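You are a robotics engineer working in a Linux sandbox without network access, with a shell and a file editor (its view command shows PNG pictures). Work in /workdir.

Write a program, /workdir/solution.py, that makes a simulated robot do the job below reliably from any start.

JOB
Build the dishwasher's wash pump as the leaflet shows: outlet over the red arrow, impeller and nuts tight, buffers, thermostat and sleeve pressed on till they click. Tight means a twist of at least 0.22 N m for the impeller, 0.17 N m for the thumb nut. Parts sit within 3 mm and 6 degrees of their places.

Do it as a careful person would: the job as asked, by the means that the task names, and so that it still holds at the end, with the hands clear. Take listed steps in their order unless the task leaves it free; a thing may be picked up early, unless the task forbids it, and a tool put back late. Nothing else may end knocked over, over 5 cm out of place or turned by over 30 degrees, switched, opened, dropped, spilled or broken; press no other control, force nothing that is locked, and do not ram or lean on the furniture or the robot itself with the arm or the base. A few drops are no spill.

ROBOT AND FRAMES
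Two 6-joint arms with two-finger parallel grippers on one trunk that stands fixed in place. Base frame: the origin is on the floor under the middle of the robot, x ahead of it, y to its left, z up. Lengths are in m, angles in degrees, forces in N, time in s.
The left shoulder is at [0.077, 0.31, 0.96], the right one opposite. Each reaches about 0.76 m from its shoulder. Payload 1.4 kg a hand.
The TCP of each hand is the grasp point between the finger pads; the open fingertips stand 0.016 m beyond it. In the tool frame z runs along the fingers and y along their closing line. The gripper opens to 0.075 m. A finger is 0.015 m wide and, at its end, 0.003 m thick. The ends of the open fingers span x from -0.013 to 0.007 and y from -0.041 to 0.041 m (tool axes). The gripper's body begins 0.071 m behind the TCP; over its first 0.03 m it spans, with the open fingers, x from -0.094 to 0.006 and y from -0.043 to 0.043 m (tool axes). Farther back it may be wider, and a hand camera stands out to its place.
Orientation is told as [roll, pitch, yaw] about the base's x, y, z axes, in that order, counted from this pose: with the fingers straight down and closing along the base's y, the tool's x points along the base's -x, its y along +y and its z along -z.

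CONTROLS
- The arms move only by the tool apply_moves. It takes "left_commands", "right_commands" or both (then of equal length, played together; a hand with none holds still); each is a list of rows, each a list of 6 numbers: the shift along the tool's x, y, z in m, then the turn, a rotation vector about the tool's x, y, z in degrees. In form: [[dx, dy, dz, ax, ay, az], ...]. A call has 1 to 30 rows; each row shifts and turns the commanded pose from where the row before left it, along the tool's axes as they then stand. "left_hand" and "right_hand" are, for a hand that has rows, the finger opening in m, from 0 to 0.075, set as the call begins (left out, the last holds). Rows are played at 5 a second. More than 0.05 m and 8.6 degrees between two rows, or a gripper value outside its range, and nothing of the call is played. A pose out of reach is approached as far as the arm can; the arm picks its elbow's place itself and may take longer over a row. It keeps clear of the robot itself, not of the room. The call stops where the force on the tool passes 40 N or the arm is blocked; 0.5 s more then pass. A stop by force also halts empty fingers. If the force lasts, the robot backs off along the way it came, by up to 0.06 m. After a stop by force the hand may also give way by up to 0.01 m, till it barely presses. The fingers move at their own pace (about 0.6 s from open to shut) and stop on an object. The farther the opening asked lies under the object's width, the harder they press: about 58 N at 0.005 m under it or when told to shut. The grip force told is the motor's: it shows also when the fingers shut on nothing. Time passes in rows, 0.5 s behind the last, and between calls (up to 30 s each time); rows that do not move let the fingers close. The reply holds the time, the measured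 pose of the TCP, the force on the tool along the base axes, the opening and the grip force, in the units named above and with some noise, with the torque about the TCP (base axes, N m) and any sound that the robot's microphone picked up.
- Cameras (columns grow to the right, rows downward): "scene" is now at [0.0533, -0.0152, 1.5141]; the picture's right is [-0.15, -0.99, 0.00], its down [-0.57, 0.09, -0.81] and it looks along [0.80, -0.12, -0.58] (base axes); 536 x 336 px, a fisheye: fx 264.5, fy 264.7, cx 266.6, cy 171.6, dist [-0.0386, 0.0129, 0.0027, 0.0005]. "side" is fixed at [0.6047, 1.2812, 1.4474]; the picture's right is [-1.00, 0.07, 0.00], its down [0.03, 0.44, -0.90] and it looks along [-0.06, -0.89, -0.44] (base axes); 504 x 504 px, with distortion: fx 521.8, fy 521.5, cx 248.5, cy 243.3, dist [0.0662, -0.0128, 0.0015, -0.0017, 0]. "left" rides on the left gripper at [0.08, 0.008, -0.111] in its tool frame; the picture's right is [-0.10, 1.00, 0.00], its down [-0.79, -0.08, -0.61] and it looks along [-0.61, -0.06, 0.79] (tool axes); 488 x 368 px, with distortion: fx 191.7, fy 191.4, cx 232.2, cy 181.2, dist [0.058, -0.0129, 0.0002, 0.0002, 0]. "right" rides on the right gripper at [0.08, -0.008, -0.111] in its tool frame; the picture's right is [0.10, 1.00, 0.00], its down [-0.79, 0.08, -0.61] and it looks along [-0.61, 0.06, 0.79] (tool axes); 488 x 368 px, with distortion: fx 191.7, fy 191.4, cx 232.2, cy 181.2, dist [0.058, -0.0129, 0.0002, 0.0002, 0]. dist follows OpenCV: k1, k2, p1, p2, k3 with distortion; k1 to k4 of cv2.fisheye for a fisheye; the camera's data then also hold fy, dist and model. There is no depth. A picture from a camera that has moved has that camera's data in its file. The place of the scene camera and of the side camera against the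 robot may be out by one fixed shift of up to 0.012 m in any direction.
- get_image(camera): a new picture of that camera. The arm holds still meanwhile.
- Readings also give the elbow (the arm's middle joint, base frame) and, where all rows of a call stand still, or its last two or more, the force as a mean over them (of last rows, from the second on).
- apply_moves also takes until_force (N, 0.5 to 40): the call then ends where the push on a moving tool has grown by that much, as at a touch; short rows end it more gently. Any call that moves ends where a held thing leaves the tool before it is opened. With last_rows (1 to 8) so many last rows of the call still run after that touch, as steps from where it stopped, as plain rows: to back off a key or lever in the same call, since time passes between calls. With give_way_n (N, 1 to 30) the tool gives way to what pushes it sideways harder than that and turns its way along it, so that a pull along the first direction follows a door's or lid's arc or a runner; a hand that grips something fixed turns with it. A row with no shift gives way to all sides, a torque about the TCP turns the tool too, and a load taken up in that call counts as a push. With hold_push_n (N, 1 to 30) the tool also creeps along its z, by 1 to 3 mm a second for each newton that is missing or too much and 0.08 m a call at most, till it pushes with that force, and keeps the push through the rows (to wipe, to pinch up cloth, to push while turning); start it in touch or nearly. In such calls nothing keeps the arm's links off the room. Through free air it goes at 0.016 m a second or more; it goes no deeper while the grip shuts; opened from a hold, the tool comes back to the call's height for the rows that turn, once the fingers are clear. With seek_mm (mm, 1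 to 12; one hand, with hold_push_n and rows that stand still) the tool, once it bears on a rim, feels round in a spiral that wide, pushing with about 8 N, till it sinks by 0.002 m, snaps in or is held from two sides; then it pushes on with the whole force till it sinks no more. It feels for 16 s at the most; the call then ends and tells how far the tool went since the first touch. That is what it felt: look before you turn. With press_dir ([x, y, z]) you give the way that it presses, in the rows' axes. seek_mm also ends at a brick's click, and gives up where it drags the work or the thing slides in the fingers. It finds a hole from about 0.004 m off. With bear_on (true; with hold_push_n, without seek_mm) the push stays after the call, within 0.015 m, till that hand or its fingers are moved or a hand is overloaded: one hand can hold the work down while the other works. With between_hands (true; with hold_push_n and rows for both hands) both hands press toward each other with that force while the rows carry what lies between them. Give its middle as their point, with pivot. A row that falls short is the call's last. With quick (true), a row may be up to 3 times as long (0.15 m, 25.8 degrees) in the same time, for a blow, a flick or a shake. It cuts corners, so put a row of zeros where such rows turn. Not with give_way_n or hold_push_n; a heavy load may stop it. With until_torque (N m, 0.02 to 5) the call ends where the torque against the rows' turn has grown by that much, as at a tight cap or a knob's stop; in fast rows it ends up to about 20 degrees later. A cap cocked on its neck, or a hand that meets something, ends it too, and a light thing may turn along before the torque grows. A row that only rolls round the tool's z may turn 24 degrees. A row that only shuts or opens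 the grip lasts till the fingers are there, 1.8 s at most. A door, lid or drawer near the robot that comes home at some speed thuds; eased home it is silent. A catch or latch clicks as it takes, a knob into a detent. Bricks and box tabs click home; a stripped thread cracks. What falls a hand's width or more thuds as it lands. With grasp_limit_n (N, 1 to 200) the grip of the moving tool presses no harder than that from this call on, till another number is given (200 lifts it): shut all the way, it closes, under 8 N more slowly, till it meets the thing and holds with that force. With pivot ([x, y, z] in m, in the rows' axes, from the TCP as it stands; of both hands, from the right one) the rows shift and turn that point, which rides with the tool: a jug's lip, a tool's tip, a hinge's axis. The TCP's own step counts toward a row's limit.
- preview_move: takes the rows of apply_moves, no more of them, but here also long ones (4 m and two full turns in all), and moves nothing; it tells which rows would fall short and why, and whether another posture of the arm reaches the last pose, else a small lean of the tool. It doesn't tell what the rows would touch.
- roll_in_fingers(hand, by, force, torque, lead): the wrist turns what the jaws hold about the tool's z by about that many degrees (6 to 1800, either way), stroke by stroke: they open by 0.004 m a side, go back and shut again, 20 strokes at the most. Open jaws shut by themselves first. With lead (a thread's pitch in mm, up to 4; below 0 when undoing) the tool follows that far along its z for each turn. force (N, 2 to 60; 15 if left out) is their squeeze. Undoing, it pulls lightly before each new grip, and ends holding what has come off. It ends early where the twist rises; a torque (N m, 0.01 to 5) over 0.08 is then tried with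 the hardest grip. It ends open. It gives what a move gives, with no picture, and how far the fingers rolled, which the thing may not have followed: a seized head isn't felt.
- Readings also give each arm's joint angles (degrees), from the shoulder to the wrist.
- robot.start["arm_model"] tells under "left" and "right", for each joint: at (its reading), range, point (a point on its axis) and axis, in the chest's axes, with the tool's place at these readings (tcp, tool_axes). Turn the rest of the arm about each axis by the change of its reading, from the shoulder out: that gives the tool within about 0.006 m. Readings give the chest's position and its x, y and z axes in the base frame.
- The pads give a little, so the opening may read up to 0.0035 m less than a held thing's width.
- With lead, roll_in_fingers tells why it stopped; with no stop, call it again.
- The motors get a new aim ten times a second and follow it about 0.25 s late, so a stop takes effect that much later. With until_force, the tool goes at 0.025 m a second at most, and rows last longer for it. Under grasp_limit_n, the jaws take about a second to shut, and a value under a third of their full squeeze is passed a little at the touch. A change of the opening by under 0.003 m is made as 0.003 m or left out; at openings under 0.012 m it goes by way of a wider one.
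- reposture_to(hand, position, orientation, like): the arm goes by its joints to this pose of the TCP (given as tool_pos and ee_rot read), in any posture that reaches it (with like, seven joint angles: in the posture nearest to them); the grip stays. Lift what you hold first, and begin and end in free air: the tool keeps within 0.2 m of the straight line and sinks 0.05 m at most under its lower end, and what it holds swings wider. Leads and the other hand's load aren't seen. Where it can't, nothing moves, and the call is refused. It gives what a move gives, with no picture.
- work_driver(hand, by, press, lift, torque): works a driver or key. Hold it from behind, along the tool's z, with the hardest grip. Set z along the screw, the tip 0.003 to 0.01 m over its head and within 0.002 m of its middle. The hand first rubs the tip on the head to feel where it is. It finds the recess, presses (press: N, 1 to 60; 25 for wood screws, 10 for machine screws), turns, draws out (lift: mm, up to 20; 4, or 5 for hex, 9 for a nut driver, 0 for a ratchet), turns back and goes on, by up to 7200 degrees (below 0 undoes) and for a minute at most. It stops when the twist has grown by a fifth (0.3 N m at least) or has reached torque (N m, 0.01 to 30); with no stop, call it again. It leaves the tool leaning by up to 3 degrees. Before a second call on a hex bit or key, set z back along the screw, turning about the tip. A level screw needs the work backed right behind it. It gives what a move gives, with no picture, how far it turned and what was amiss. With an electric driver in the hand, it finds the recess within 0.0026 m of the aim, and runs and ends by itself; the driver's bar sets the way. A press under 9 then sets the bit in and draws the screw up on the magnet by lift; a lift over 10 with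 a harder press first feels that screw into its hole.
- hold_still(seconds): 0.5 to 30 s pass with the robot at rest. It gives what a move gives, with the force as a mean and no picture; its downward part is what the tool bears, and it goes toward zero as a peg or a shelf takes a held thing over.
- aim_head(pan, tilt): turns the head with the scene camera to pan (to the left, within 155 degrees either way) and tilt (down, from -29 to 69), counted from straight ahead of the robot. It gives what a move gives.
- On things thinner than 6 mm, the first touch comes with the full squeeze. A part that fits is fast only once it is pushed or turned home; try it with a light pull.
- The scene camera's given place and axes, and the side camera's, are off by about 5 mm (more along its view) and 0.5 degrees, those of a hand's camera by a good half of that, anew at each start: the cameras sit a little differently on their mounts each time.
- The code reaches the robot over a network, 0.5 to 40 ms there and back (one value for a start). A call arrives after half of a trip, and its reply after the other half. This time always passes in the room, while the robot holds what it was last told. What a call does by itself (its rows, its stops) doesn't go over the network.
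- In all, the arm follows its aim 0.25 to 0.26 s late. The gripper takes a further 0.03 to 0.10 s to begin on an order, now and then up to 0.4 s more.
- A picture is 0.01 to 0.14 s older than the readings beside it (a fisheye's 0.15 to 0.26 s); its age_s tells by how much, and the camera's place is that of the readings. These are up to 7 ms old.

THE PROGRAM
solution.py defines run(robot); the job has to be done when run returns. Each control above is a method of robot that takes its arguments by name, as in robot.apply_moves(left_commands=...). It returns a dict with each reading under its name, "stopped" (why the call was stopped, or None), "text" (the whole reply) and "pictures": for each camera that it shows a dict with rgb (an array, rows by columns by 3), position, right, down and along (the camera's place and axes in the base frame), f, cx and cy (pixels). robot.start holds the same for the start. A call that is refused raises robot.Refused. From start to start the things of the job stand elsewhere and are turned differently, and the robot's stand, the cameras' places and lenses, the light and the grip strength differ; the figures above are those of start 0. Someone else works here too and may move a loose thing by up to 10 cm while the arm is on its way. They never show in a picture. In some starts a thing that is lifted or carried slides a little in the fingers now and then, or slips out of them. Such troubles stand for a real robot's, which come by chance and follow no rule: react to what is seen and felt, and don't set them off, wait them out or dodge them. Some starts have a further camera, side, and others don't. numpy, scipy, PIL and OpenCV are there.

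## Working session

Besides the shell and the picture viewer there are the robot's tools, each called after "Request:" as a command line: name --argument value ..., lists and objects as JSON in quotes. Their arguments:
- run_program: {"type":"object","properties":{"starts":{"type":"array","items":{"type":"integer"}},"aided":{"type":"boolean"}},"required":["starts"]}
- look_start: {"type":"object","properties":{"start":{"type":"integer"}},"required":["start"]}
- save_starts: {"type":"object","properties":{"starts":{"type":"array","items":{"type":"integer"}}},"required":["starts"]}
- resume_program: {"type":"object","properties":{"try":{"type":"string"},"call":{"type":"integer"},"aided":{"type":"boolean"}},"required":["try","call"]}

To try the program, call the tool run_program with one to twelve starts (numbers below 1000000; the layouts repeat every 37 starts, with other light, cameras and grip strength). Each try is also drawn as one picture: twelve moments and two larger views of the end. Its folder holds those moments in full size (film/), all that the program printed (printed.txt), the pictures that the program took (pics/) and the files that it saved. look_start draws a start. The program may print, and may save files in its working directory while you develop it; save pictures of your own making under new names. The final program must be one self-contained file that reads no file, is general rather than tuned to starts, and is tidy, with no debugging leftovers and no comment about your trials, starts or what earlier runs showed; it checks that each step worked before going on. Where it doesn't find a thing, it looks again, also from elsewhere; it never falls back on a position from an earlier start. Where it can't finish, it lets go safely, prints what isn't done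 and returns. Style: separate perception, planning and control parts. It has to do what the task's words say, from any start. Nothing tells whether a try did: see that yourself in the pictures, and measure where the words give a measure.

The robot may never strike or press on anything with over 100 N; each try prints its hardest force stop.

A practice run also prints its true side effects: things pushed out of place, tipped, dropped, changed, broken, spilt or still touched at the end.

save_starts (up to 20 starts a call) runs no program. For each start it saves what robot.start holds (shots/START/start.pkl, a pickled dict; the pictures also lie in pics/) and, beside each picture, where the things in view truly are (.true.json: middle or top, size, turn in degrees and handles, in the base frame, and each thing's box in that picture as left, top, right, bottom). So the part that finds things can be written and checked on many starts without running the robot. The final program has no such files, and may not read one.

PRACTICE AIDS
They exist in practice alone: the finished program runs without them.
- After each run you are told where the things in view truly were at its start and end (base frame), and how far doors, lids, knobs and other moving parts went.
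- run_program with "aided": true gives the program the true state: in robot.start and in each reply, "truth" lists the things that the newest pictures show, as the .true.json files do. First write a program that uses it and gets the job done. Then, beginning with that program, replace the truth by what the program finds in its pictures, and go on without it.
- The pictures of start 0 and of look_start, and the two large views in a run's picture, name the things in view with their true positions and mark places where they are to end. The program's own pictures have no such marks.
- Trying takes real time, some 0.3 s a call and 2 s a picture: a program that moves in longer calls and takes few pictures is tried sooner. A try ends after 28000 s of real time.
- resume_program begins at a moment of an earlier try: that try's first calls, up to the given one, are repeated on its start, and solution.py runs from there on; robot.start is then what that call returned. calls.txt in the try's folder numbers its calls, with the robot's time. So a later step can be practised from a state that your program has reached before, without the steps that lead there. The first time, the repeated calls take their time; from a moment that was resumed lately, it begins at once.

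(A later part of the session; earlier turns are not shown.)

```bash
cd /workdir && cat src/g_control.py src/h_moves.py
```

```text
# =============================================================================================
# Control: joint moves that make up for friction and softness
# =============================================================================================

ROWS_PER_CALL = 30
LONGEST_LEAD = 114.  # of the aim over the tool; with much more the arm counts as blocked
FRICTION = np.array([.3, .8, .7, .5, .4, .4]) * DEG  # how far each joint trails its aim
ASTRAY = 2.2 * DEG  # a joint that trails so much farther in free air follows another aim


class Arm:
    """One arm's readings and aims, as joint angles."""

    def __init__(self, side, reply):
        self.side = side
        self.q = self.aim = reported_joints(reply, side)
        self.trail = {-1: -FRICTION.copy(), 1: FRICTION.copy()}
        self.sense = np.zeros(6)

    def expected_trail(self, sense):
        return np.where(sense > 0, self.trail[1], self.trail[-1])

    def aims_along(self, path):
        """Aims under which the joints follow a path; also which way each joint moved last."""
        aim, last, sense, aims = self.aim, self.q, np.zeros(6), []
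        for q in path:
            moving = abs(q - last) > .03 * DEG
            sense = np.where(moving, np.sign(q - last), sense)
            last = np.where(moving, q, last)
            aim = np.where(sense != 0, last + self.expected_trail(sense), aim)
            aims.append(aim)
        return aims, sense

    def learn_trail(self, sense):
        """After a move through free air, how far the joints trail shows their friction."""
        surprise = np.clip(self.aim - self.q - self.expected_trail(sense), -.4 * DEG, .4 * DEG)
        for way, trail in self.trail.items():
            trail += surprise * np.where(sense == way, .7, .15) * (sense != 0)

    def astray(self):
        lag = self.aim - self.q
        return abs(lag - np.clip(lag, self.trail[-1], self.trail[1])).max() > ASTRAY

    def lead(self):
        """How far the aim lies ahead of the tool."""
        return norm(difference(forward(self.side, self.aim), forward(self.side, self.q))[:3])

    def rows_to(self, aims, quick):
        """Rows of apply_moves that lead through the aims."""
        rows, last = [], forward(self.side, self.aim)
        for aim in aims:
            goal = forward(self.side, aim)
            gap = difference(goal, last)
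            count = int(max(norm(gap[:3]) / 49.5, norm(gap[3:]) / (8.55 * DEG)) / (3 if quick else 1)) + 1
            for step in [between(last, goal, (k + 1) / count) for k in range(count)]:
                change = inverse(last) @ step
                rows.append(np.r_[change[:3, 3] / 1000, rotation_vector(change[:3, :3]) / DEG])
                last = step
            self.aim = aim
        return [row.tolist() for row in rows]


class Rig:
    """The robot's controls; every reply is passed on to the world's estimate."""

    def __init__(self, robot, world):
        self.robot, self.world = robot, world
        self.arms = {side: Arm(side, robot.start) for side in SIGN}
        self.reply, self.clicks = robot.start, 0
        self.take(robot.start)

    def take(self, reply):
        self.reply = reply
        self.clicks += any(sound in str(reply.get('heard')) for sound in ('snap', 'click'))
        for side, arm in self.arms.items():
            q = reported_joints(reply, side)
            arm.sense = np.where(abs(q - arm.q) > .15 * DEG, np.sign(q - arm.q), arm.sense)
            arm.q = q
            self.world.joints_moved(side, q, arm.sense, reply[side + '_grip_width'] * 1000)
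        return reply

    def play(self, aims, **options):
        """Plays aims for one arm or both."""
        rows = {side: self.arms[side].rows_to(aims[side], options.get('quick')) for side in aims}
        length = max(map(len, rows.values()))
        for first in range(0, length, ROWS_PER_CALL):
            commands = {side + '_commands': (own + [[0.] * 6] * (length - len(own)))
                        [first:first + ROWS_PER_CALL] for side, own in rows.items()}
            try:
                reply = self.take(self.robot.apply_moves(**commands, **options))
            except self.robot.Refused as refusal:
                reply = {'stopped': str(refusal)}
            if reply['stopped'] or any('out of reach' in key for key in reply):
                note('cut', reply['stopped'], [(k, v) for k, v in reply.items() if 'reach' in k])
                for side in aims:
                    self.arms[side].aim = self.arms[side].q
                    self.settle_aim(side)
                if not reply['stopped']:
                    raise Crowded('a move fell short')
                raise (Slipped if 'left the tool' in reply['stopped'] else Trouble)(reply['stopped'])

    def glide(self, paths, free=True, opening=None, **options):
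        """Moves along joint paths; `free` says that nothing can be in the way."""
        plans = {side: self.arms[side].aims_along(path) for side, path in paths.items()}
        if opening is not None:
            options.update({side + '_hand': opening / 1000 for side in paths})
        self.play({side: aims for side, (aims, _) in plans.items()}, **options)
        for side, (_, sense) in plans.items() if free else ():
            arm = self.arms[side]
            if arm.astray():
                note('astray', side, (arm.aim - arm.q) / DEG)
                self.settle_aim(side)
                self.play({side: arm.aims_along([(arm.q + paths[side][-1]) / 2, paths[side][-1]])[0]})
            else:
                arm.learn_trail(sense)

    def settle_aim(self, side):
        """Makes the robot's own aim equal to the one kept here."""
        arm = self.arms[side]
        q, tool = arm.q, forward(side, arm.q)
        angles = Rotation.from_matrix(tool[:3, :3] @ FINGERS_DOWN).as_euler('xyz', degrees=True)
        with contextlib.suppress(self.robot.Refused):
            self.take(self.robot.reposture_to(hand=side, position=(tool[:3, 3] / 1000).tolist(),
                                              orientation=angles.tolist()))
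            arm.aim = q

    def ease(self, side):
        """Takes the push off a tool that bears on something."""
        arm = self.arms[side]
        for _ in range(3):
            lead = arm.aim - arm.q
            self.play({side: [arm.q + lead / 2, arm.q]})
            if abs(lead).max() < 4 * DEG:
                break

    def grip(self, side, opening, squeeze=None):
        """Sets the fingers' opening and returns the one that they reach."""
        options = {side + '_hand': opening / 1000}
        if squeeze:
            options['grasp_limit_n'] = squeeze
        try:
            self.play({side: [self.arms[side].aim] * 2}, **options)
        except Slipped:
            self.play({side: [self.arms[side].aim] * 2}, **options)
        return self.world.hands[side].opening

    def force(self, side):
        """The push on the tool, as a mean if the last rows stood still."""
        return np.array(self.reply.get(side + '_mean force', self.reply[side + '_ft_force']))

    def twist(self, side):
        """The torque (N m) that resists the tool's turning clockwise about the vertical."""
        return self.reply[side + '_torque'][2]

    def picture(self, name):
        picture = self.robot.get_image(camera=name)['pictures'][name]
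        camera = self.world.cameras[name]
        if name == 'scene':
            camera.local, self.world.known = reported_camera(picture), {}
        return View(picture, camera)

    def head_picture(self, pan, tilt):
        self.take(self.robot.aim_head(pan=pan, tilt=tilt))
        self.take(self.robot.hold_still(seconds=.5))
        return self.picture('scene')


# =============================================================================================
# Skills: moving the hands and looking
# =============================================================================================

JOINT_SETS = [list(joints) for count in range(1, 7) for joints in itertools.combinations(range(6), count)]
# Places over a tray (x, y in the bench's frame, for the left side), distances and turns to look from.
SURVEY = [(-85, 320, 330, 0), (55, 290, 260, -10), (-110, 420, 240, 15), (-195, 380, 210, 0),
          (-130, 260, 230, -10), (40, 440, 260, 10), (-150, 80, 260, 0), (-30, 300, 210, 30),
          (60, 120, 280, 0), (40, 500, 210, 50), (-150, 150, 210, 50), (110, 150, 210, 0),
          (-150, 380, 210, 0), (110, 380, 210, 0), (-60, 40, 210, -50)]


class Mover:
    """Moves of the hands, and the looks that keep the estimate up to date."""

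    def __init__(self, robot):
        self.world = World(robot.start)
        self.rig, self.planner = Rig(robot, self.world), Planner(self.world)

    def tool(self, side):
        return self.world.pose(self.world.hands[side])

    def held(self, side):
        return next((t for t in self.world.things if t.parent is self.world.hands[side]), None)

    def look(self, side, *wanted, seek=False):
        """Takes a picture with a hand's camera; with `seek`, also looks for the lost parts."""
        finder = Finder(self.world, self.rig.picture(side))
        merits = finder.update([thing for thing in wanted if thing.parent is not None])
        if seek:
            finder.find([part for part in self.world.parts if part.parent is None])
        return merits

    def watch(self, thing, *others):
        """Looks at a thing with each hand's camera that has it in sight; its best merit."""
        merits = [self.look(side, thing, *others).get(thing, 0) for side in SIGN
                  if thing.parent is not None and self.planner.in_sight(side, thing)]
        return max(merits, default=0)

    def slide(self, side, tool, pace=1., free=True, opening=None):
        path = self.planner.straight(side, self.tool(side), tool, pace)
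        self.rig.glide({side: path}, free, opening)

    def lift(self, side, height, pace=1.):
        """Straight up, as far toward this height as the arm reaches."""
        for share in (1, .75, .5, .25):
            goal = raised(self.tool(side), height * share)
            if self.world.joints_for(side, goal)[1] > -4:
                return self.slide(side, goal, pace)

    def go(self, side, tool, opening=None):
        """Travels to a pose. If need be the other arm makes way, and this one goes round by its parking place."""
        path = self.planner.route(side, tool)
        for hindrance in (OTHER[side], side, OTHER[side]):
            if path is None and self.park(hindrance):
                path = self.planner.route(side, tool)
        if path is None:
            raise Crowded('there is no free way for the %s arm' % side)
        self.rig.glide({side: path}, opening=opening)

    def go_both(self, tools, opening=None):
        """Both arms travel, at the same time if their ways keep apart."""
        paths = {side: self.planner.route(side, tool) for side, tool in tools.items()}
        if None not in paths.values() and self.planner.keep_apart(paths):
            return self.rig.glide(paths, opening=opening)
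        for side in sorted(tools, key=lambda side: paths[side] is None):
            self.go(side, tools[side], opening)

    @staticmethod
    def parking(side):
        return pose((250, 520 * SIGN[side], 990), hand_axes(35 * DEG * SIGN[side], 15 * DEG))

    def park(self, side):
        """Takes an arm out of the way, if need be after a step aside. True if it could."""
        sidesteps = [pose((x, y * SIGN[side], z)) @ self.tool(side)
                     for x, y, z in ((0, 90, 20), (-60, 40, 20), (-40, 0, 70), (40, 60, 20))]
        for sidestep in [None] + sidesteps:
            if sidestep is not None:
                reachable = self.planner.margin(side, [sidestep]) > LEAST_MARGIN
                path = self.planner.route(side, sidestep) if reachable else None
                if path is None:
                    continue
                self.rig.glide({side: path})
            path = self.planner.route(side, self.parking(side))
            if path is not None:
                self.rig.glide({side: path})
                return True
        return False

    def creep(self, side, point, twist, radius=0., free=True):
        """A small move of a point that rides with the hand, by the joints that make it most
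        exactly. The turn about the vertical counts as it shows at the given radius."""
        world, arm = self.world, self.rig.arms[side]
        base, true = world.arm_frame(side), arm.q + world.hands[side].bend(world.state, arm.q)
        slope = np.kron(np.eye(2), base[:3, :3]) @ jacobian(side, true, transform(inverse(base), point))
        weights = np.array([1, 1, .4, 14, 14, radius + 3])
        slope, wanted = slope * weights[:, None], twist * weights
        options = []
        for joints in JOINT_SETS:
            step = np.zeros(6)
            step[joints] = np.linalg.solve(slope[:, joints].T @ slope[:, joints] + 20 * np.eye(len(joints)),
                                           slope[:, joints].T @ wanted)
            turning_back = step * (arm.aim - arm.q) < 0
            scatter = np.where(turning_back, (.2, .1, .1, .07, .07, .07), .03) * (step != 0) * DEG
            options.append((norm(slope @ step - wanted) ** 2 + norm(norm(slope.T) * scatter) ** 2, step))
        step, before = min(options, key=lambda option: option[0])[1], arm.q
        self.rig.glide({side: [arm.q + step * share for share in ((.7, 1) if twist[2] < -2 else (1,))]}, free)
        note('creep', twist[:3], 'dq', step / DEG, 'miss', (arm.q - before - step) / DEG, (slope @ (arm.q - before) - wanted)[:3] / weights[:3])

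    def push(self, side, tool, force, point):
        """Aims at a pose and pushes beyond it with a force that acts at a point of the tool."""
        arm = self.rig.arms[side]
        q = self.world.joints_for(side, tool)[0]
        lead = lead_for(side, arm.q, force, point)
        aim = q + lead + np.clip(lead + q - arm.q, arm.trail[-1], arm.trail[1])
        self.rig.play({side: [(arm.aim + aim) / 2, aim, aim, aim]})

    def find_bench(self):
        """Takes the arms out of the head's view and finds the trays and the motor."""
        world, rig = self.world, self.rig
        for side in SIGN:
            Fitter(world, View(rig.robot.start['pictures'][side], world.cameras[side])).fit(
                [world.hands[side].fingers])
            rig.settle_aim(side)
        rig.glide({side: self.planner.straight(side, self.tool(side), pose((0, 80 * sign, 10)) @ self.parking(side))
                   for side, sign in SIGN.items()})
        if not any(find_bench(world, view) and Finder(world, view).find_motor() for view in self.head_views()):
            raise Trouble('the bench with the motor is not in sight')

    def head_views(self):
        for pan, tilt in ((0, 62), (0, 50), (25, 55), (-25, 55)):
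            yield self.rig.head_picture(pan, tilt)

    def find_motor(self):
        """Makes sure of the motor's place from the head, and looks for it if it has been moved."""
        world = self.world
        self.go_both({side: self.parking(side) for side in SIGN})
        for view in self.head_views():
            finder, before = Finder(world, view), world.snapshot()
            if finder.merit(world.motor) > SEEN:
                return
            world.restore(before)
            if finder.find_motor():
                return
        raise Trouble('the motor is not in sight')

    def survey(self, enough):
        """Looks over the bench from one place after another till `enough` says so."""
        world = self.world
        for x, y, distance, turn in SURVEY:
            tools = {side: self.planner.viewpoint(
                side, transform(world.pose(world.bench), (x, y * sign, 0)), distance, turn * sign * DEG)
                for side, sign in SIGN.items()}
            tools = {side: tool for side, tool in tools.items() if tool is not None}
            for group in [tools] if y > 200 else [{side: tool} for side, tool in tools.items()]:
                if group and not enough():
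                    self.go_both(group, FULL_OPENING)
                    for side in group:
                        self.look(side, seek=True)
                    note('survey missing', [p.name for p in world.parts if p.parent is None])

    def inspect(self, side, thing, distance=230., turn=0.):
        """Takes a look at a thing from near by; its merit there."""
        middle = transform(self.world.pose(thing), thing.shape.middle)
        tool = self.planner.viewpoint(side, middle, distance, turn)
        if tool is None:
            return 0
        self.go(side, tool)
        return self.look(side, thing).get(thing, 0)

    def search(self, thing, site, seat):
        """Takes a thing to have fallen at a site, and looks for it on its seat and around there."""
        world = self.world
        near_seat = norm((site - transform(world.pose(seat.base), seat.local[:3, 3]))[:2]) < 30
        site = np.r_[site[:2], world.support_height(site)]
        world.lose(thing)
        for side, turn in itertools.product(sorted(SIGN, key=lambda side: norm(site - shoulder(side))), (-30, 30)):
            tool = self.planner.viewpoint(side, site, 270, turn * DEG)
            if tool is not None and thing.parent is None:
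                self.go(side, tool, FULL_OPENING)
                finder = Finder(world, self.rig.picture(side))
                finder.update()
                if not (near_seat and finder.find_on_seat(thing, seat)):
                    finder.find([thing])
                note('search', thing.name, thing.parent and world.pose(thing)[:3, 2:].T, true_of(thing) if thing.parent else '')

    def examine(self, thing):
        """Looks at a fallen part from several sides to tell which way up it lies."""
        world, rivals, count = self.world, [], 0
        middle = transform(world.pose(thing), thing.shape.middle)
        for side, turn in itertools.product(sorted(SIGN, key=lambda side: norm(middle - shoulder(side))), (-50, 50, 0)):
            tool = self.planner.viewpoint(side, middle, 160, turn * DEG, 20 * DEG)
            if tool is not None:
                self.go(side, tool, FULL_OPENING)
                rivals, count = Finder(world, self.rig.picture(side)).weigh_rests(thing, rivals), count + 1
                if count > 3 or count > 1 and (len(rivals) < 2 or rivals[0][0] > rivals[1][0] + .12):
                    break
        thing.fallen = is_tipped(thing.local)
        if count and rivals[0][0] / count < GONE:
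            thing.mirages.append(np.r_[middle[:2], world.support_height(middle)])
            world.lose(thing)
        note('examined', thing.name, thing.parent and world.pose(thing)[:3, 2:].T, true_of(thing) if thing.parent else '')
```

```bash
cd /workdir && cat src/i_skills.py
```

```text
# =============================================================================================
# Skills: taking, threading, pressing and screwing
# =============================================================================================

LEADING = {'housing': 41.}  # height on a part of the holes that are threaded, if not at its foot
FIRM_PUSH = 34.  # N as read, for what has to click
SNUG = .17  # N m as read, from which a thread no longer runs freely
TIGHT = {'impeller': .22, 'nut': .17}  # N m
FRICTION_TORQUE = .16  # N m that the arm's friction may add to a reading


def threading_height(seat):
    """The height under which a part counts as threaded; a long way down is tried out farther."""
    return seat.gate - (3.2 if seat.gate < 25 else 9)


class Builder(Mover):
    """What the hands do with the parts."""

    def __init__(self, robot):
        super().__init__(robot)
        self.origins = {}  # where on the bench each part was last taken up

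    def approach(self, side, thing, grip, opening, leeway=1.):
        """Brings the fingers down to a pose on a thing that rests somewhere.
        False if the thing turns out to lie elsewhere."""
        world, planned, merit = self.world, self.world.pose(thing), 0

        def miss(height):
            goal = raised(world.pose(thing) @ grip, height)
            return difference(goal @ pose(PINCH), self.tool(side) @ pose(PINCH))

        def correct(height, tries, free):
            urge = np.zeros(6)
            for _ in range(tries):
                twist = miss(height) * (1, 1, 1, free, free, 0)
                if norm(twist[:2]) < leeway and abs(twist[2]) < 1:
                    break
                self.creep(side, transform(self.tool(side), PINCH), twist + urge, free=free)
                stuck = abs(miss(height)) > .7 * abs(twist)
                urge[:3] = np.clip((urge + .7 * miss(height)) * stuck * (not free), -6, 6)[:3]

        top = transform(planned, thing.shape.cloud)[:, 2].max()
        clear = max(top + 6 - transform(planned @ grip, PINCH)[2], 9)
        for height, move in ((max(HOVER, clear + 9), self.go), (clear, self.slide)):
            move(side, raised(world.pose(thing) @ grip, height), opening=opening)
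            merit = max(merit, self.look(side, thing).get(thing, 0))
            moved = difference(world.pose(thing), planned) if thing.parent else np.full(6, np.inf)
            if norm(moved[:3]) > 12 or norm(moved[3:]) > 15 * DEG or thing is world.motor and merit < SEEN:
                return False
        if merit < GONE:
            return False
        correct(clear - 2, 3, True)
        if leeway < 1:
            self.look(side, thing)
            correct(clear - 4, 3, True)
            correct(max(clear - 8, 0), 1, False)
        if miss(0)[2] < -3:
            self.slide(side, pose(miss(0)[:3]) @ self.tool(side), .5, free=False)
        leeway = 1.5
        correct(0, 4, False)
        note('at grip', thing.name, miss(0)[:3], miss(0)[3:] / DEG)
        if miss(0)[2] < -3 or norm(miss(0)[:2]) > 3.5:
            thing.fallen = True
            raise Trouble('the fingers do not get to the %s' % thing.name)
        return True

    def pick(self, side, thing, grip):
        """Takes hold of a thing that rests somewhere. False if it turns out to lie elsewhere."""
        hold = hold_for(thing.name, self.world.pose(thing))
        if not self.approach(side, thing, grip, opening_for(hold), min(1., (opening_for(hold) - hold.width) / 6)):
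            return False
        if thing.parent is self.world.bench:
            self.origins[thing] = thing.local
        self.take_hold(side, thing)
        return True

    def nip(self, side, hold):
        """Closes the fingers just a little into a piece of rubber; returns their opening."""
        asked = wanted = hold.width - hold.nip
        for retry in range(6):
            if retry:
                self.rig.grip(side, hold.width + 3.5)
            width = self.rig.grip(side, asked, hold.squeeze)
            note('nip', asked, width, self.rig.reply[side + '_finger_force'])
            if abs(width - wanted) < 1:
                break
            asked += .5 * np.sign(wanted - width)
        return width

    def take_hold(self, side, thing):
        """Shuts the fingers on a thing, which centres it between them."""
        world, hand, hold = self.world, self.world.hands[side], hold_for(thing.name, self.world.pose(thing))
        width = self.nip(side, hold) if hold.nip else self.rig.grip(side, 0, hold.squeeze)
        note('gripped', thing.name, width, self.rig.reply[side + '_finger_force'])
        if not max(hold.width - 7, 1) < width < hold.width + 3:
            self.rig.grip(side, opening_for(hold))
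            thing.fallen = True
            raise Trouble('the fingers did not close on the %s' % thing.name)
        hand.width = width
        world.attach(thing, hand)
        world.loosen(thing, np.r_[.4, 2, .2, np.array([2, .5, 2]) * DEG], 6 * DEG)
        if hold.nip:
            thing.shape = thing.shape.squashed(thing.local[1, :3], width / hold.width)
        axis = thing.local[:3, 2]
        level = rotation(np.cross(axis, axis * (1, 0, 1)))
        aside = hold.aside * np.sign(thing.local[1, 3])
        goal = pose(thing.local[:3, 3] * (1, 0, 1) + Y * aside, level @ thing.local[:3, :3])
        world.constrain(thing, hand, goal, [1, 3 if abs(axis[2]) > abs(axis[0]) else 5],
                        np.array([.2 + .02 * hold.aside, (.5 + .05 * hold.aside) * DEG]))

    def check_hold(self, side, thing, merit=1.):
        """The fingers shut when a part slips out; a lightly nipped one has to be seen."""
        hand = self.world.hands[side]
        if hand.opening < hand.width - 3 or HOLDS[thing.name].nip and merit < GONE * .7:
            raise Slipped('the %s slipped out of the fingers' % thing.name)

    def let_go(self, side, thing, seat):
        """Opens the fingers and leaves a thing where it is on its seat."""
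        self.rig.grip(side, min(self.world.hands[side].opening + 10, FULL_OPENING))
        self.leave(thing, seat)

    def leave(self, thing, seat):
        """From now on a thing rests on its seat."""
        world = self.world
        world.attach(thing, seat.base)
        if seat.base is world.bench:
            world.loosen(thing, spread(1, 4, 5, 1))
            world.constrain(thing, seat.base, seat.local, [2, 3, 4], spread(0, .2, .3, 0)[2:5])
        else:
            world.loosen(thing, spread(1.5, 1, 3, .5))
            goal = raised(self.as_turned(thing, seat).local, self.height(thing, seat))
            world.constrain(thing, seat.base, goal, [0, 1, 3, 4], spread(.8, 0, 1.5, 0)[[0, 1, 3, 4]])

    def as_turned(self, thing, seat):
        """Of a seat's equivalent turns, the one that a thing has now."""
        spin = bearing((inverse(seat.local) @ self.world.relative(thing, seat.base))[:, 0])
        if thing.shape.folds:
            spin = wrap(spin * thing.shape.folds) / -thing.shape.folds + spin
        return seat._replace(local=seat.local @ turned(Z * spin))

    def offset(self, thing, seat, height=0.):
        """The twist that would bring a thing to this height over its seat, and the point on the
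        thing for which it is told."""
        lead = pose(Z * LEADING.get(thing.name, 0))
        here = self.world.pose(thing) @ lead
        goal = self.world.pose(seat.base) @ self.as_turned(thing, seat).local
        return difference(raised(goal, height) @ lead, here), here[:3, 3]

    def height(self, thing, seat):
        return -self.offset(thing, seat)[0][2]

    def threaded(self, thing, seat):
        """Is a thing on its way down its seat, so that it can't fall off?"""
        twist = self.offset(thing, seat)[0]
        return (norm(twist[:2]) < 5 and norm(twist[3:]) < 15 * DEG
                and -6 < -twist[2] < (seat.clear if seat.drop else threading_height(seat) + 1))

    def tool_over(self, thing, seat, height):
        """The pose of the hand that holds a thing at this height over its seat."""
        return raised(self.world.pose(seat.base) @ seat.local, height) @ inverse(thing.local)

    def lookout_for(self, side, thing, seat, elsewhere=False):
        """Where the other hand can watch a held thing go onto its seat; None if nowhere."""
        tools = [self.tool_over(thing, seat, height) for height in (seat.gate + 3, 0, seat.clear + HOVER)]
        tools += [self.tool_over(thing, seat._replace(local=seat.local @ turned(Z * share * seat.twist)), 0)
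                  for share in (.5, 1)]
        return self.planner.lookout(OTHER[side], thing, tools, elsewhere)

    def bring(self, side, thing, seat):
        """Carries a held thing over its seat, with the other hand's camera placed to watch.
        True if the motor shows there, or what has been fitted to it."""
        world, other = self.world, OTHER[side]
        lookout = self.lookout_for(side, thing, seat)
        goals = {side: self.tool_over(thing, seat, seat.clear + 20)}
        if lookout is None or rows_between(lookout, self.tool(other)) > .01:
            goals[other] = self.parking(other) if lookout is None else lookout
        self.go_both(goals)
        self.check_hold(side, thing)
        world.loosen(thing, SLIDE)
        seen = [self.look(camera, thing, world.motor) for camera in SIGN if self.planner.in_sight(camera, thing)]
        self.check_hold(side, thing, max((merits.get(thing, 0) for merits in seen), default=1))
        twist = self.offset(thing, seat, seat.clear + 20)[0]
        pump = [merits[member] for merits in seen for member in world.family(world.motor)
                if member in merits and member.shape.radius > 30]
        note('brought', twist[:3], twist[3:] / DEG, [fmt(m.get(thing, -1)) for m in seen], [fmt(m) for m in pump])
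        if norm(twist[3:]) > 12 * DEG or norm(twist[:3]) > 15:
            raise Trouble('the %s has shifted in the fingers' % thing.name)
        return max(pump, default=1) > GONE

    def steer(self, side, thing, seat, height, free=False):
        """One small move of a held thing toward a height on its seat's axis; how far it is left
        off that axis."""
        radius = 56. * bool(thing.shape.folds and seat.gate)
        twist, point = self.offset(thing, seat, height)
        twist[2] = min(twist[2], max(twist[2] - 1, 0))
        self.creep(side, point, twist, radius, free)
        self.check_hold(side, thing)
        twist = self.offset(thing, seat)[0]
        note('steer', height, 'h', -twist[2], twist[:2], twist[3:] / DEG, self.rig.force(side))
        return np.hypot(norm(twist[:2]), radius * twist[5])

    def sink(self, side, thing, seat, goal, stride, beyond=4.):
        """Lets a held thing down to a height, in strides so short that the soft arm presses only
        lightly on what stops it. True if it got there."""
        aim = height = self.height(thing, seat)
        while height > goal:
            aim = max(min(aim, height) - stride, goal - beyond, height - max(stride, 5))
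            self.steer(side, thing, seat, aim, free=beyond < 2)
            before, height = height, self.height(thing, seat)
            if height > max(before - .5, goal) and before - aim > min(beyond, 4) - .1:
                return False
        return True

    def align(self, side, thing, seat):
        """Brings a held thing exactly onto its seat's axis, a little over the gate."""
        self.sink(side, thing, seat, seat.gate + 9.5, 14, 1.5)
        for height, leeway in ((seat.gate + 5, .6), (seat.gate + 2.2, .3)):
            self.world.loosen(thing, SLIDE / 4)
            self.watch(thing)
            for _ in range(4):
                if self.steer(side, thing, seat, height, free=True) < leeway:
                    break

    def wiggle(self, side, thing, seat, reach):
        """Rubs a held thing to and fro on what it has caught on, till it sinks. True if it did."""
        start, pull = self.height(thing, seat), 1.2
        lead = transform(thing.local, Z * LEADING.get(thing.name, 0))
        for k in range(12):
            target = polar(reach * (.6 + k / 28), 2.6 * k)
            way = (target + self.offset(thing, seat)[0][:3]) * (1, 1, 0)
            way /= norm(way) + 1e-9
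            swing = turned(Z * .4 * DEG * reach * np.sin(1.7 * k) * bool(thing.shape.folds))
            turn = self.as_turned(thing, seat)
            tool = self.tool_over(thing, turn._replace(local=turn.local @ swing), start - 1.5)
            self.push(side, pose(target) @ tool, way * pull - Z * 2, lead)
            self.check_hold(side, thing)
            twist = self.offset(thing, seat)[0]
            note('wiggle', k, 'h', -twist[2], 'at', -twist[:2], 'for', target[:2], 'pull', pull, self.rig.force(side))
            if -twist[2] < start - 2.2:
                return True
            pull = np.clip(pull + .3 * (target + twist[:3]) @ way, 0, 4)
        return False

    def thread(self, side, thing, seat):
        """Gets a held thing onto or into what begins at its seat's gate."""
        for reach in (1.6, 2.2, 1.6, 3.):
            self.align(side, thing, seat)
            for rubbed in (False, True):
                if (self.sink(side, thing, seat, seat.gate - 3.2, 2.5)
                        and self.sink(side, thing, seat, threading_height(seat), 5)):
                    if rubbed or norm(self.offset(thing, seat)[0][:2]) > 2.5:
                        self.world.loosen(thing, SLIDE)
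                        self.watch(thing)
                    if self.threaded(thing, seat):
                        note('THREADED', thing.name)
                        return
                if not self.wiggle(side, thing, seat, reach):
                    break
            self.rig.ease(side)
            self.lift(side, max(seat.gate + 10 - self.height(thing, seat), 10), .5)
            self.look_anew(side, thing, seat)
        raise Trouble('the %s does not go on' % thing.name)

    def look_anew(self, side, thing, seat):
        """Doubts how a thing sits in the fingers, and has the other hand look from a new side."""
        self.world.loosen(thing, SLIDE * 3)
        self.watch(thing)
        lookout = self.lookout_for(side, thing, seat, elsewhere=True)
        path = None if lookout is None else self.planner.route(OTHER[side], lookout)
        if path is not None:
            self.rig.glide({OTHER[side]: path})
            self.watch(thing)

    def run_down(self, side, thing, seat, loose):
        """Lets a threaded part down as far as it goes; a `loose` one must get to its seat."""
        stride = 5 if HOLDS[thing.name].nip else 8
        for _ in range(4):
            if (self.sink(side, thing, seat, 1.2, stride) or not loose or self.height(thing, seat) < 3.7
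                    or not self.wiggle(side, thing, seat, 1.6)):
                break
        note('down', self.height(thing, seat))

    def press(self, side, point, most, way=12.):
        """Pushes down at a point of the tool, harder and harder till something clicks, the push
        reaches so many newtons, or the tool has come to rest beyond the expected way."""
        rig, start, clicks, force, felt, depth = self.rig, self.tool(side), self.rig.clicks, 3., 0., 0.
        if self.planner.arms_gap(side, pushing_aim(side, rig.arms[side].q, most)) < 2 * ARM_GAP + 10:
            self.park(OTHER[side])
        while max(force, felt) < most and rig.clicks == clicks:
            self.push(side, raised(start, -depth - 1.5), -Z * force, point)
            before, depth = depth, max(start[2, 3] - self.tool(side)[2, 3], 0)
            felt, room = norm(rig.force(side)), LONGEST_LEAD / rig.arms[side].lead() - 1
            if way + force / 6 < depth < before + 1.5 or depth > way + 10 or room < .03:
                break
            note('press', force, rig.force(side), difference(self.tool(side), start)[:3], difference(self.tool(side), start)[3:] / DEG)
            force += min(np.clip((most + 2 - felt) / 3, 1, 3.5 if depth < before + 3 else 1), room * force)
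        rig.ease(side)
        note('eased', rig.force(side))

    def poke(self, thing, spots, opening, most):
        """Presses on a part with the fingertips."""
        plan = self.planner.touch(thing, spots, opening, most)
        if plan is None:
            raise Trouble('the fingers find no way to the %s' % thing.name)
        note('poke', thing.name, plan.side, 'lean', tilt_of(-plan.grip) / DEG)
        side = plan.side
        if self.approach(side, thing, raised(plan.grip, 2.5), opening and opening + 7, .7):
            if opening:
                self.rig.grip(side, opening)
            for depth in (0, 1.5, 3, 4.5):
                here, goal = (tool @ pose(TOE) for tool in (self.tool(side), self.world.pose(thing) @ plan.grip))
                twist = difference(raised(goal, -depth), here) * (1, 1, 1, 0, 0, 0)
                note('feel', depth, twist[:3], self.rig.force(side))
                if depth and twist[2] < -3:
                    break
                self.creep(side, here[:3, 3], twist, free=False)
            self.press(side, TOE, most)
            self.world.loosen(thing, spread(.3, 3, 2, 0))
        return side

    def turn(self, side, path, force):
        """Follows the joint path of a turn while pushing down; the torque that is left at its end."""
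        arm = self.rig.arms[side]
        aims = arm.aims_along(path)[0]
        pushing = [aim + lead_for(side, q, -Z * force, PINCH) for q, aim in zip(path, aims)]
        self.rig.play({side: pushing + aims[-1:]}, quick=True)
        return self.rig.twist(side)

    def screw(self, side, thing, seat):
        """Screws a held part on, stroke by stroke, and tightens it. The squeeze is such that the
        fingers slip before the thread comes to harm. The hand ends up holding the part."""
        world, rig = self.world, self.rig
        seat, grip = self.as_turned(thing, seat), inverse(thing.local)

        def tool_at(angle, height):
            return raised(world.pose(seat.base) @ seat.local @ turned(Z * angle), height) @ grip

        def arc(start, end, height):
            return [world.joints_for(side, tool_at(start + share * (end - start), height))[0]
                    for share in stations(abs(end - start) / (2.9 * ROW_TURN))]

        low, high = self.planner.twist_range(side, thing, tool_at)
        note('range', low / DEG, high / DEG, 'lean', tilt_of(-self.tool(side)) / DEG)
        if high - low < 35 * DEG:
            raise Trouble('the hand has no room to turn the %s' % thing.name)
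        if min(self.planner.arms_gap(side, q) for q in arc(low, high, 0)) < self.planner.arm_gap:
            self.park(OTHER[side])
        angle, total, strokes, snug_turn, torques = 0., 0., 0, 0., [0., 0.]
        while min(torques[-2:]) < TIGHT[thing.name] + FRICTION_TORQUE:
            if total > 4500 * DEG:
                raise Trouble('the %s does not get tight' % thing.name)
            if angle < low + 5 * DEG:
                if strokes % 3 == 0:
                    self.look(side, thing)
                self.leave(thing, seat)
                rig.glide({side: [rig.arms[side].q] * 2 + arc(angle, high, self.height(thing, seat))},
                          opening=HOLDS[thing.name].width + 9, quick=True)
                self.take_hold(side, thing)
                angle, strokes = high, strokes + 1
            height = self.height(thing, seat)
            snug = (max(torques[-2:]) > SNUG or len(torques) < 4) and height < 3.5
            longest = (15 if snug else 95 if height < 2 else 360) * DEG
            step = (angle - low) / np.ceil((angle - low) / longest)
            try:
                torques.append(self.turn(side, arc(angle, angle - step, height - .5), 2.5 * (not snug)))
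            except Slipped:
                rig.grip(side, opening_for(HOLDS[thing.name]))
                world.put(thing, seat.base, raised(seat.local, height), spread(.5, 1, .5, 0))
                raise
            angle, total, snug_turn = angle - step, total + step, snug_turn + step * snug
            note('tighten' if snug else 'turn', total / DEG, 'h', self.height(thing, seat), 'tq', rig.reply[side + '_torque'], 'lag', difference(tool_at(angle, 0), self.tool(side))[[0, 1, 5]] / (1, 1, DEG), 'w', world.hands[side].opening, rig.reply[side + '_finger_force'], true_of(thing))
            if snug_turn > 240 * DEG and np.mean(torques[-8:]) > TIGHT[thing.name] + FRICTION_TORQUE / 2:
                break
        rig.ease(side)

    def drag(self, side, place):
        """Slides the held motor over the mat to a place, pulling as hard as that takes, and
        upward as well to ease its friction."""
        start = self.tool(side)
        way = (place - self.world.place(self.world.motor)) * (1, 1, 0)
        along, pull, done = way / norm(way), 9., 0.
        for _ in range(40):
            if done > norm(way) - 4 or pull > 19:
                break
            ahead = min(done + 10, norm(way))
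            self.push(side, pose(along * ahead) @ start, (along + .7 * Z) * pull, PINCH)
            done = (self.tool(side) - start)[:3, 3] @ along
            pull += np.clip(.2 * (ahead - done), -2, 1.5)
        note('dragged', done, norm(way), pull)
        self.push(side, pose(along * done) @ start, 0 * X, PINCH)

    def put_down(self, side, thing, seat):
        """Sets a held thing down on the bench."""
        self.go(side, self.tool_over(thing, seat, 18))
        self.check_hold(side, thing)
        self.look(side, thing)
        self.sink(side, thing, seat, -1, 6, 3)
        self.rig.ease(side)
        self.let_go(side, thing, seat)
        there = self.world.pose(self.world.bench) @ seat.local
        toppling = rest_tilt(thing.name, tilt_of(there)) - tilt_of(there)
        if thing.name in TIPPED and (is_tipped(there) or abs(toppling) > 4 * DEG):
            rest = turned(polar(toppling, bearing(there[:, 2]) + 90 * DEG)) @ there
            middle = transform(self.world.pose(thing), thing.shape.middle)
            self.world.lay(thing, self.world.set_over(thing, rest, middle), spread(4, .4, 1, 6))
            thing.fallen = True
        self.lift(side, hover_for(thing.name))
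        self.look(side, thing)
```

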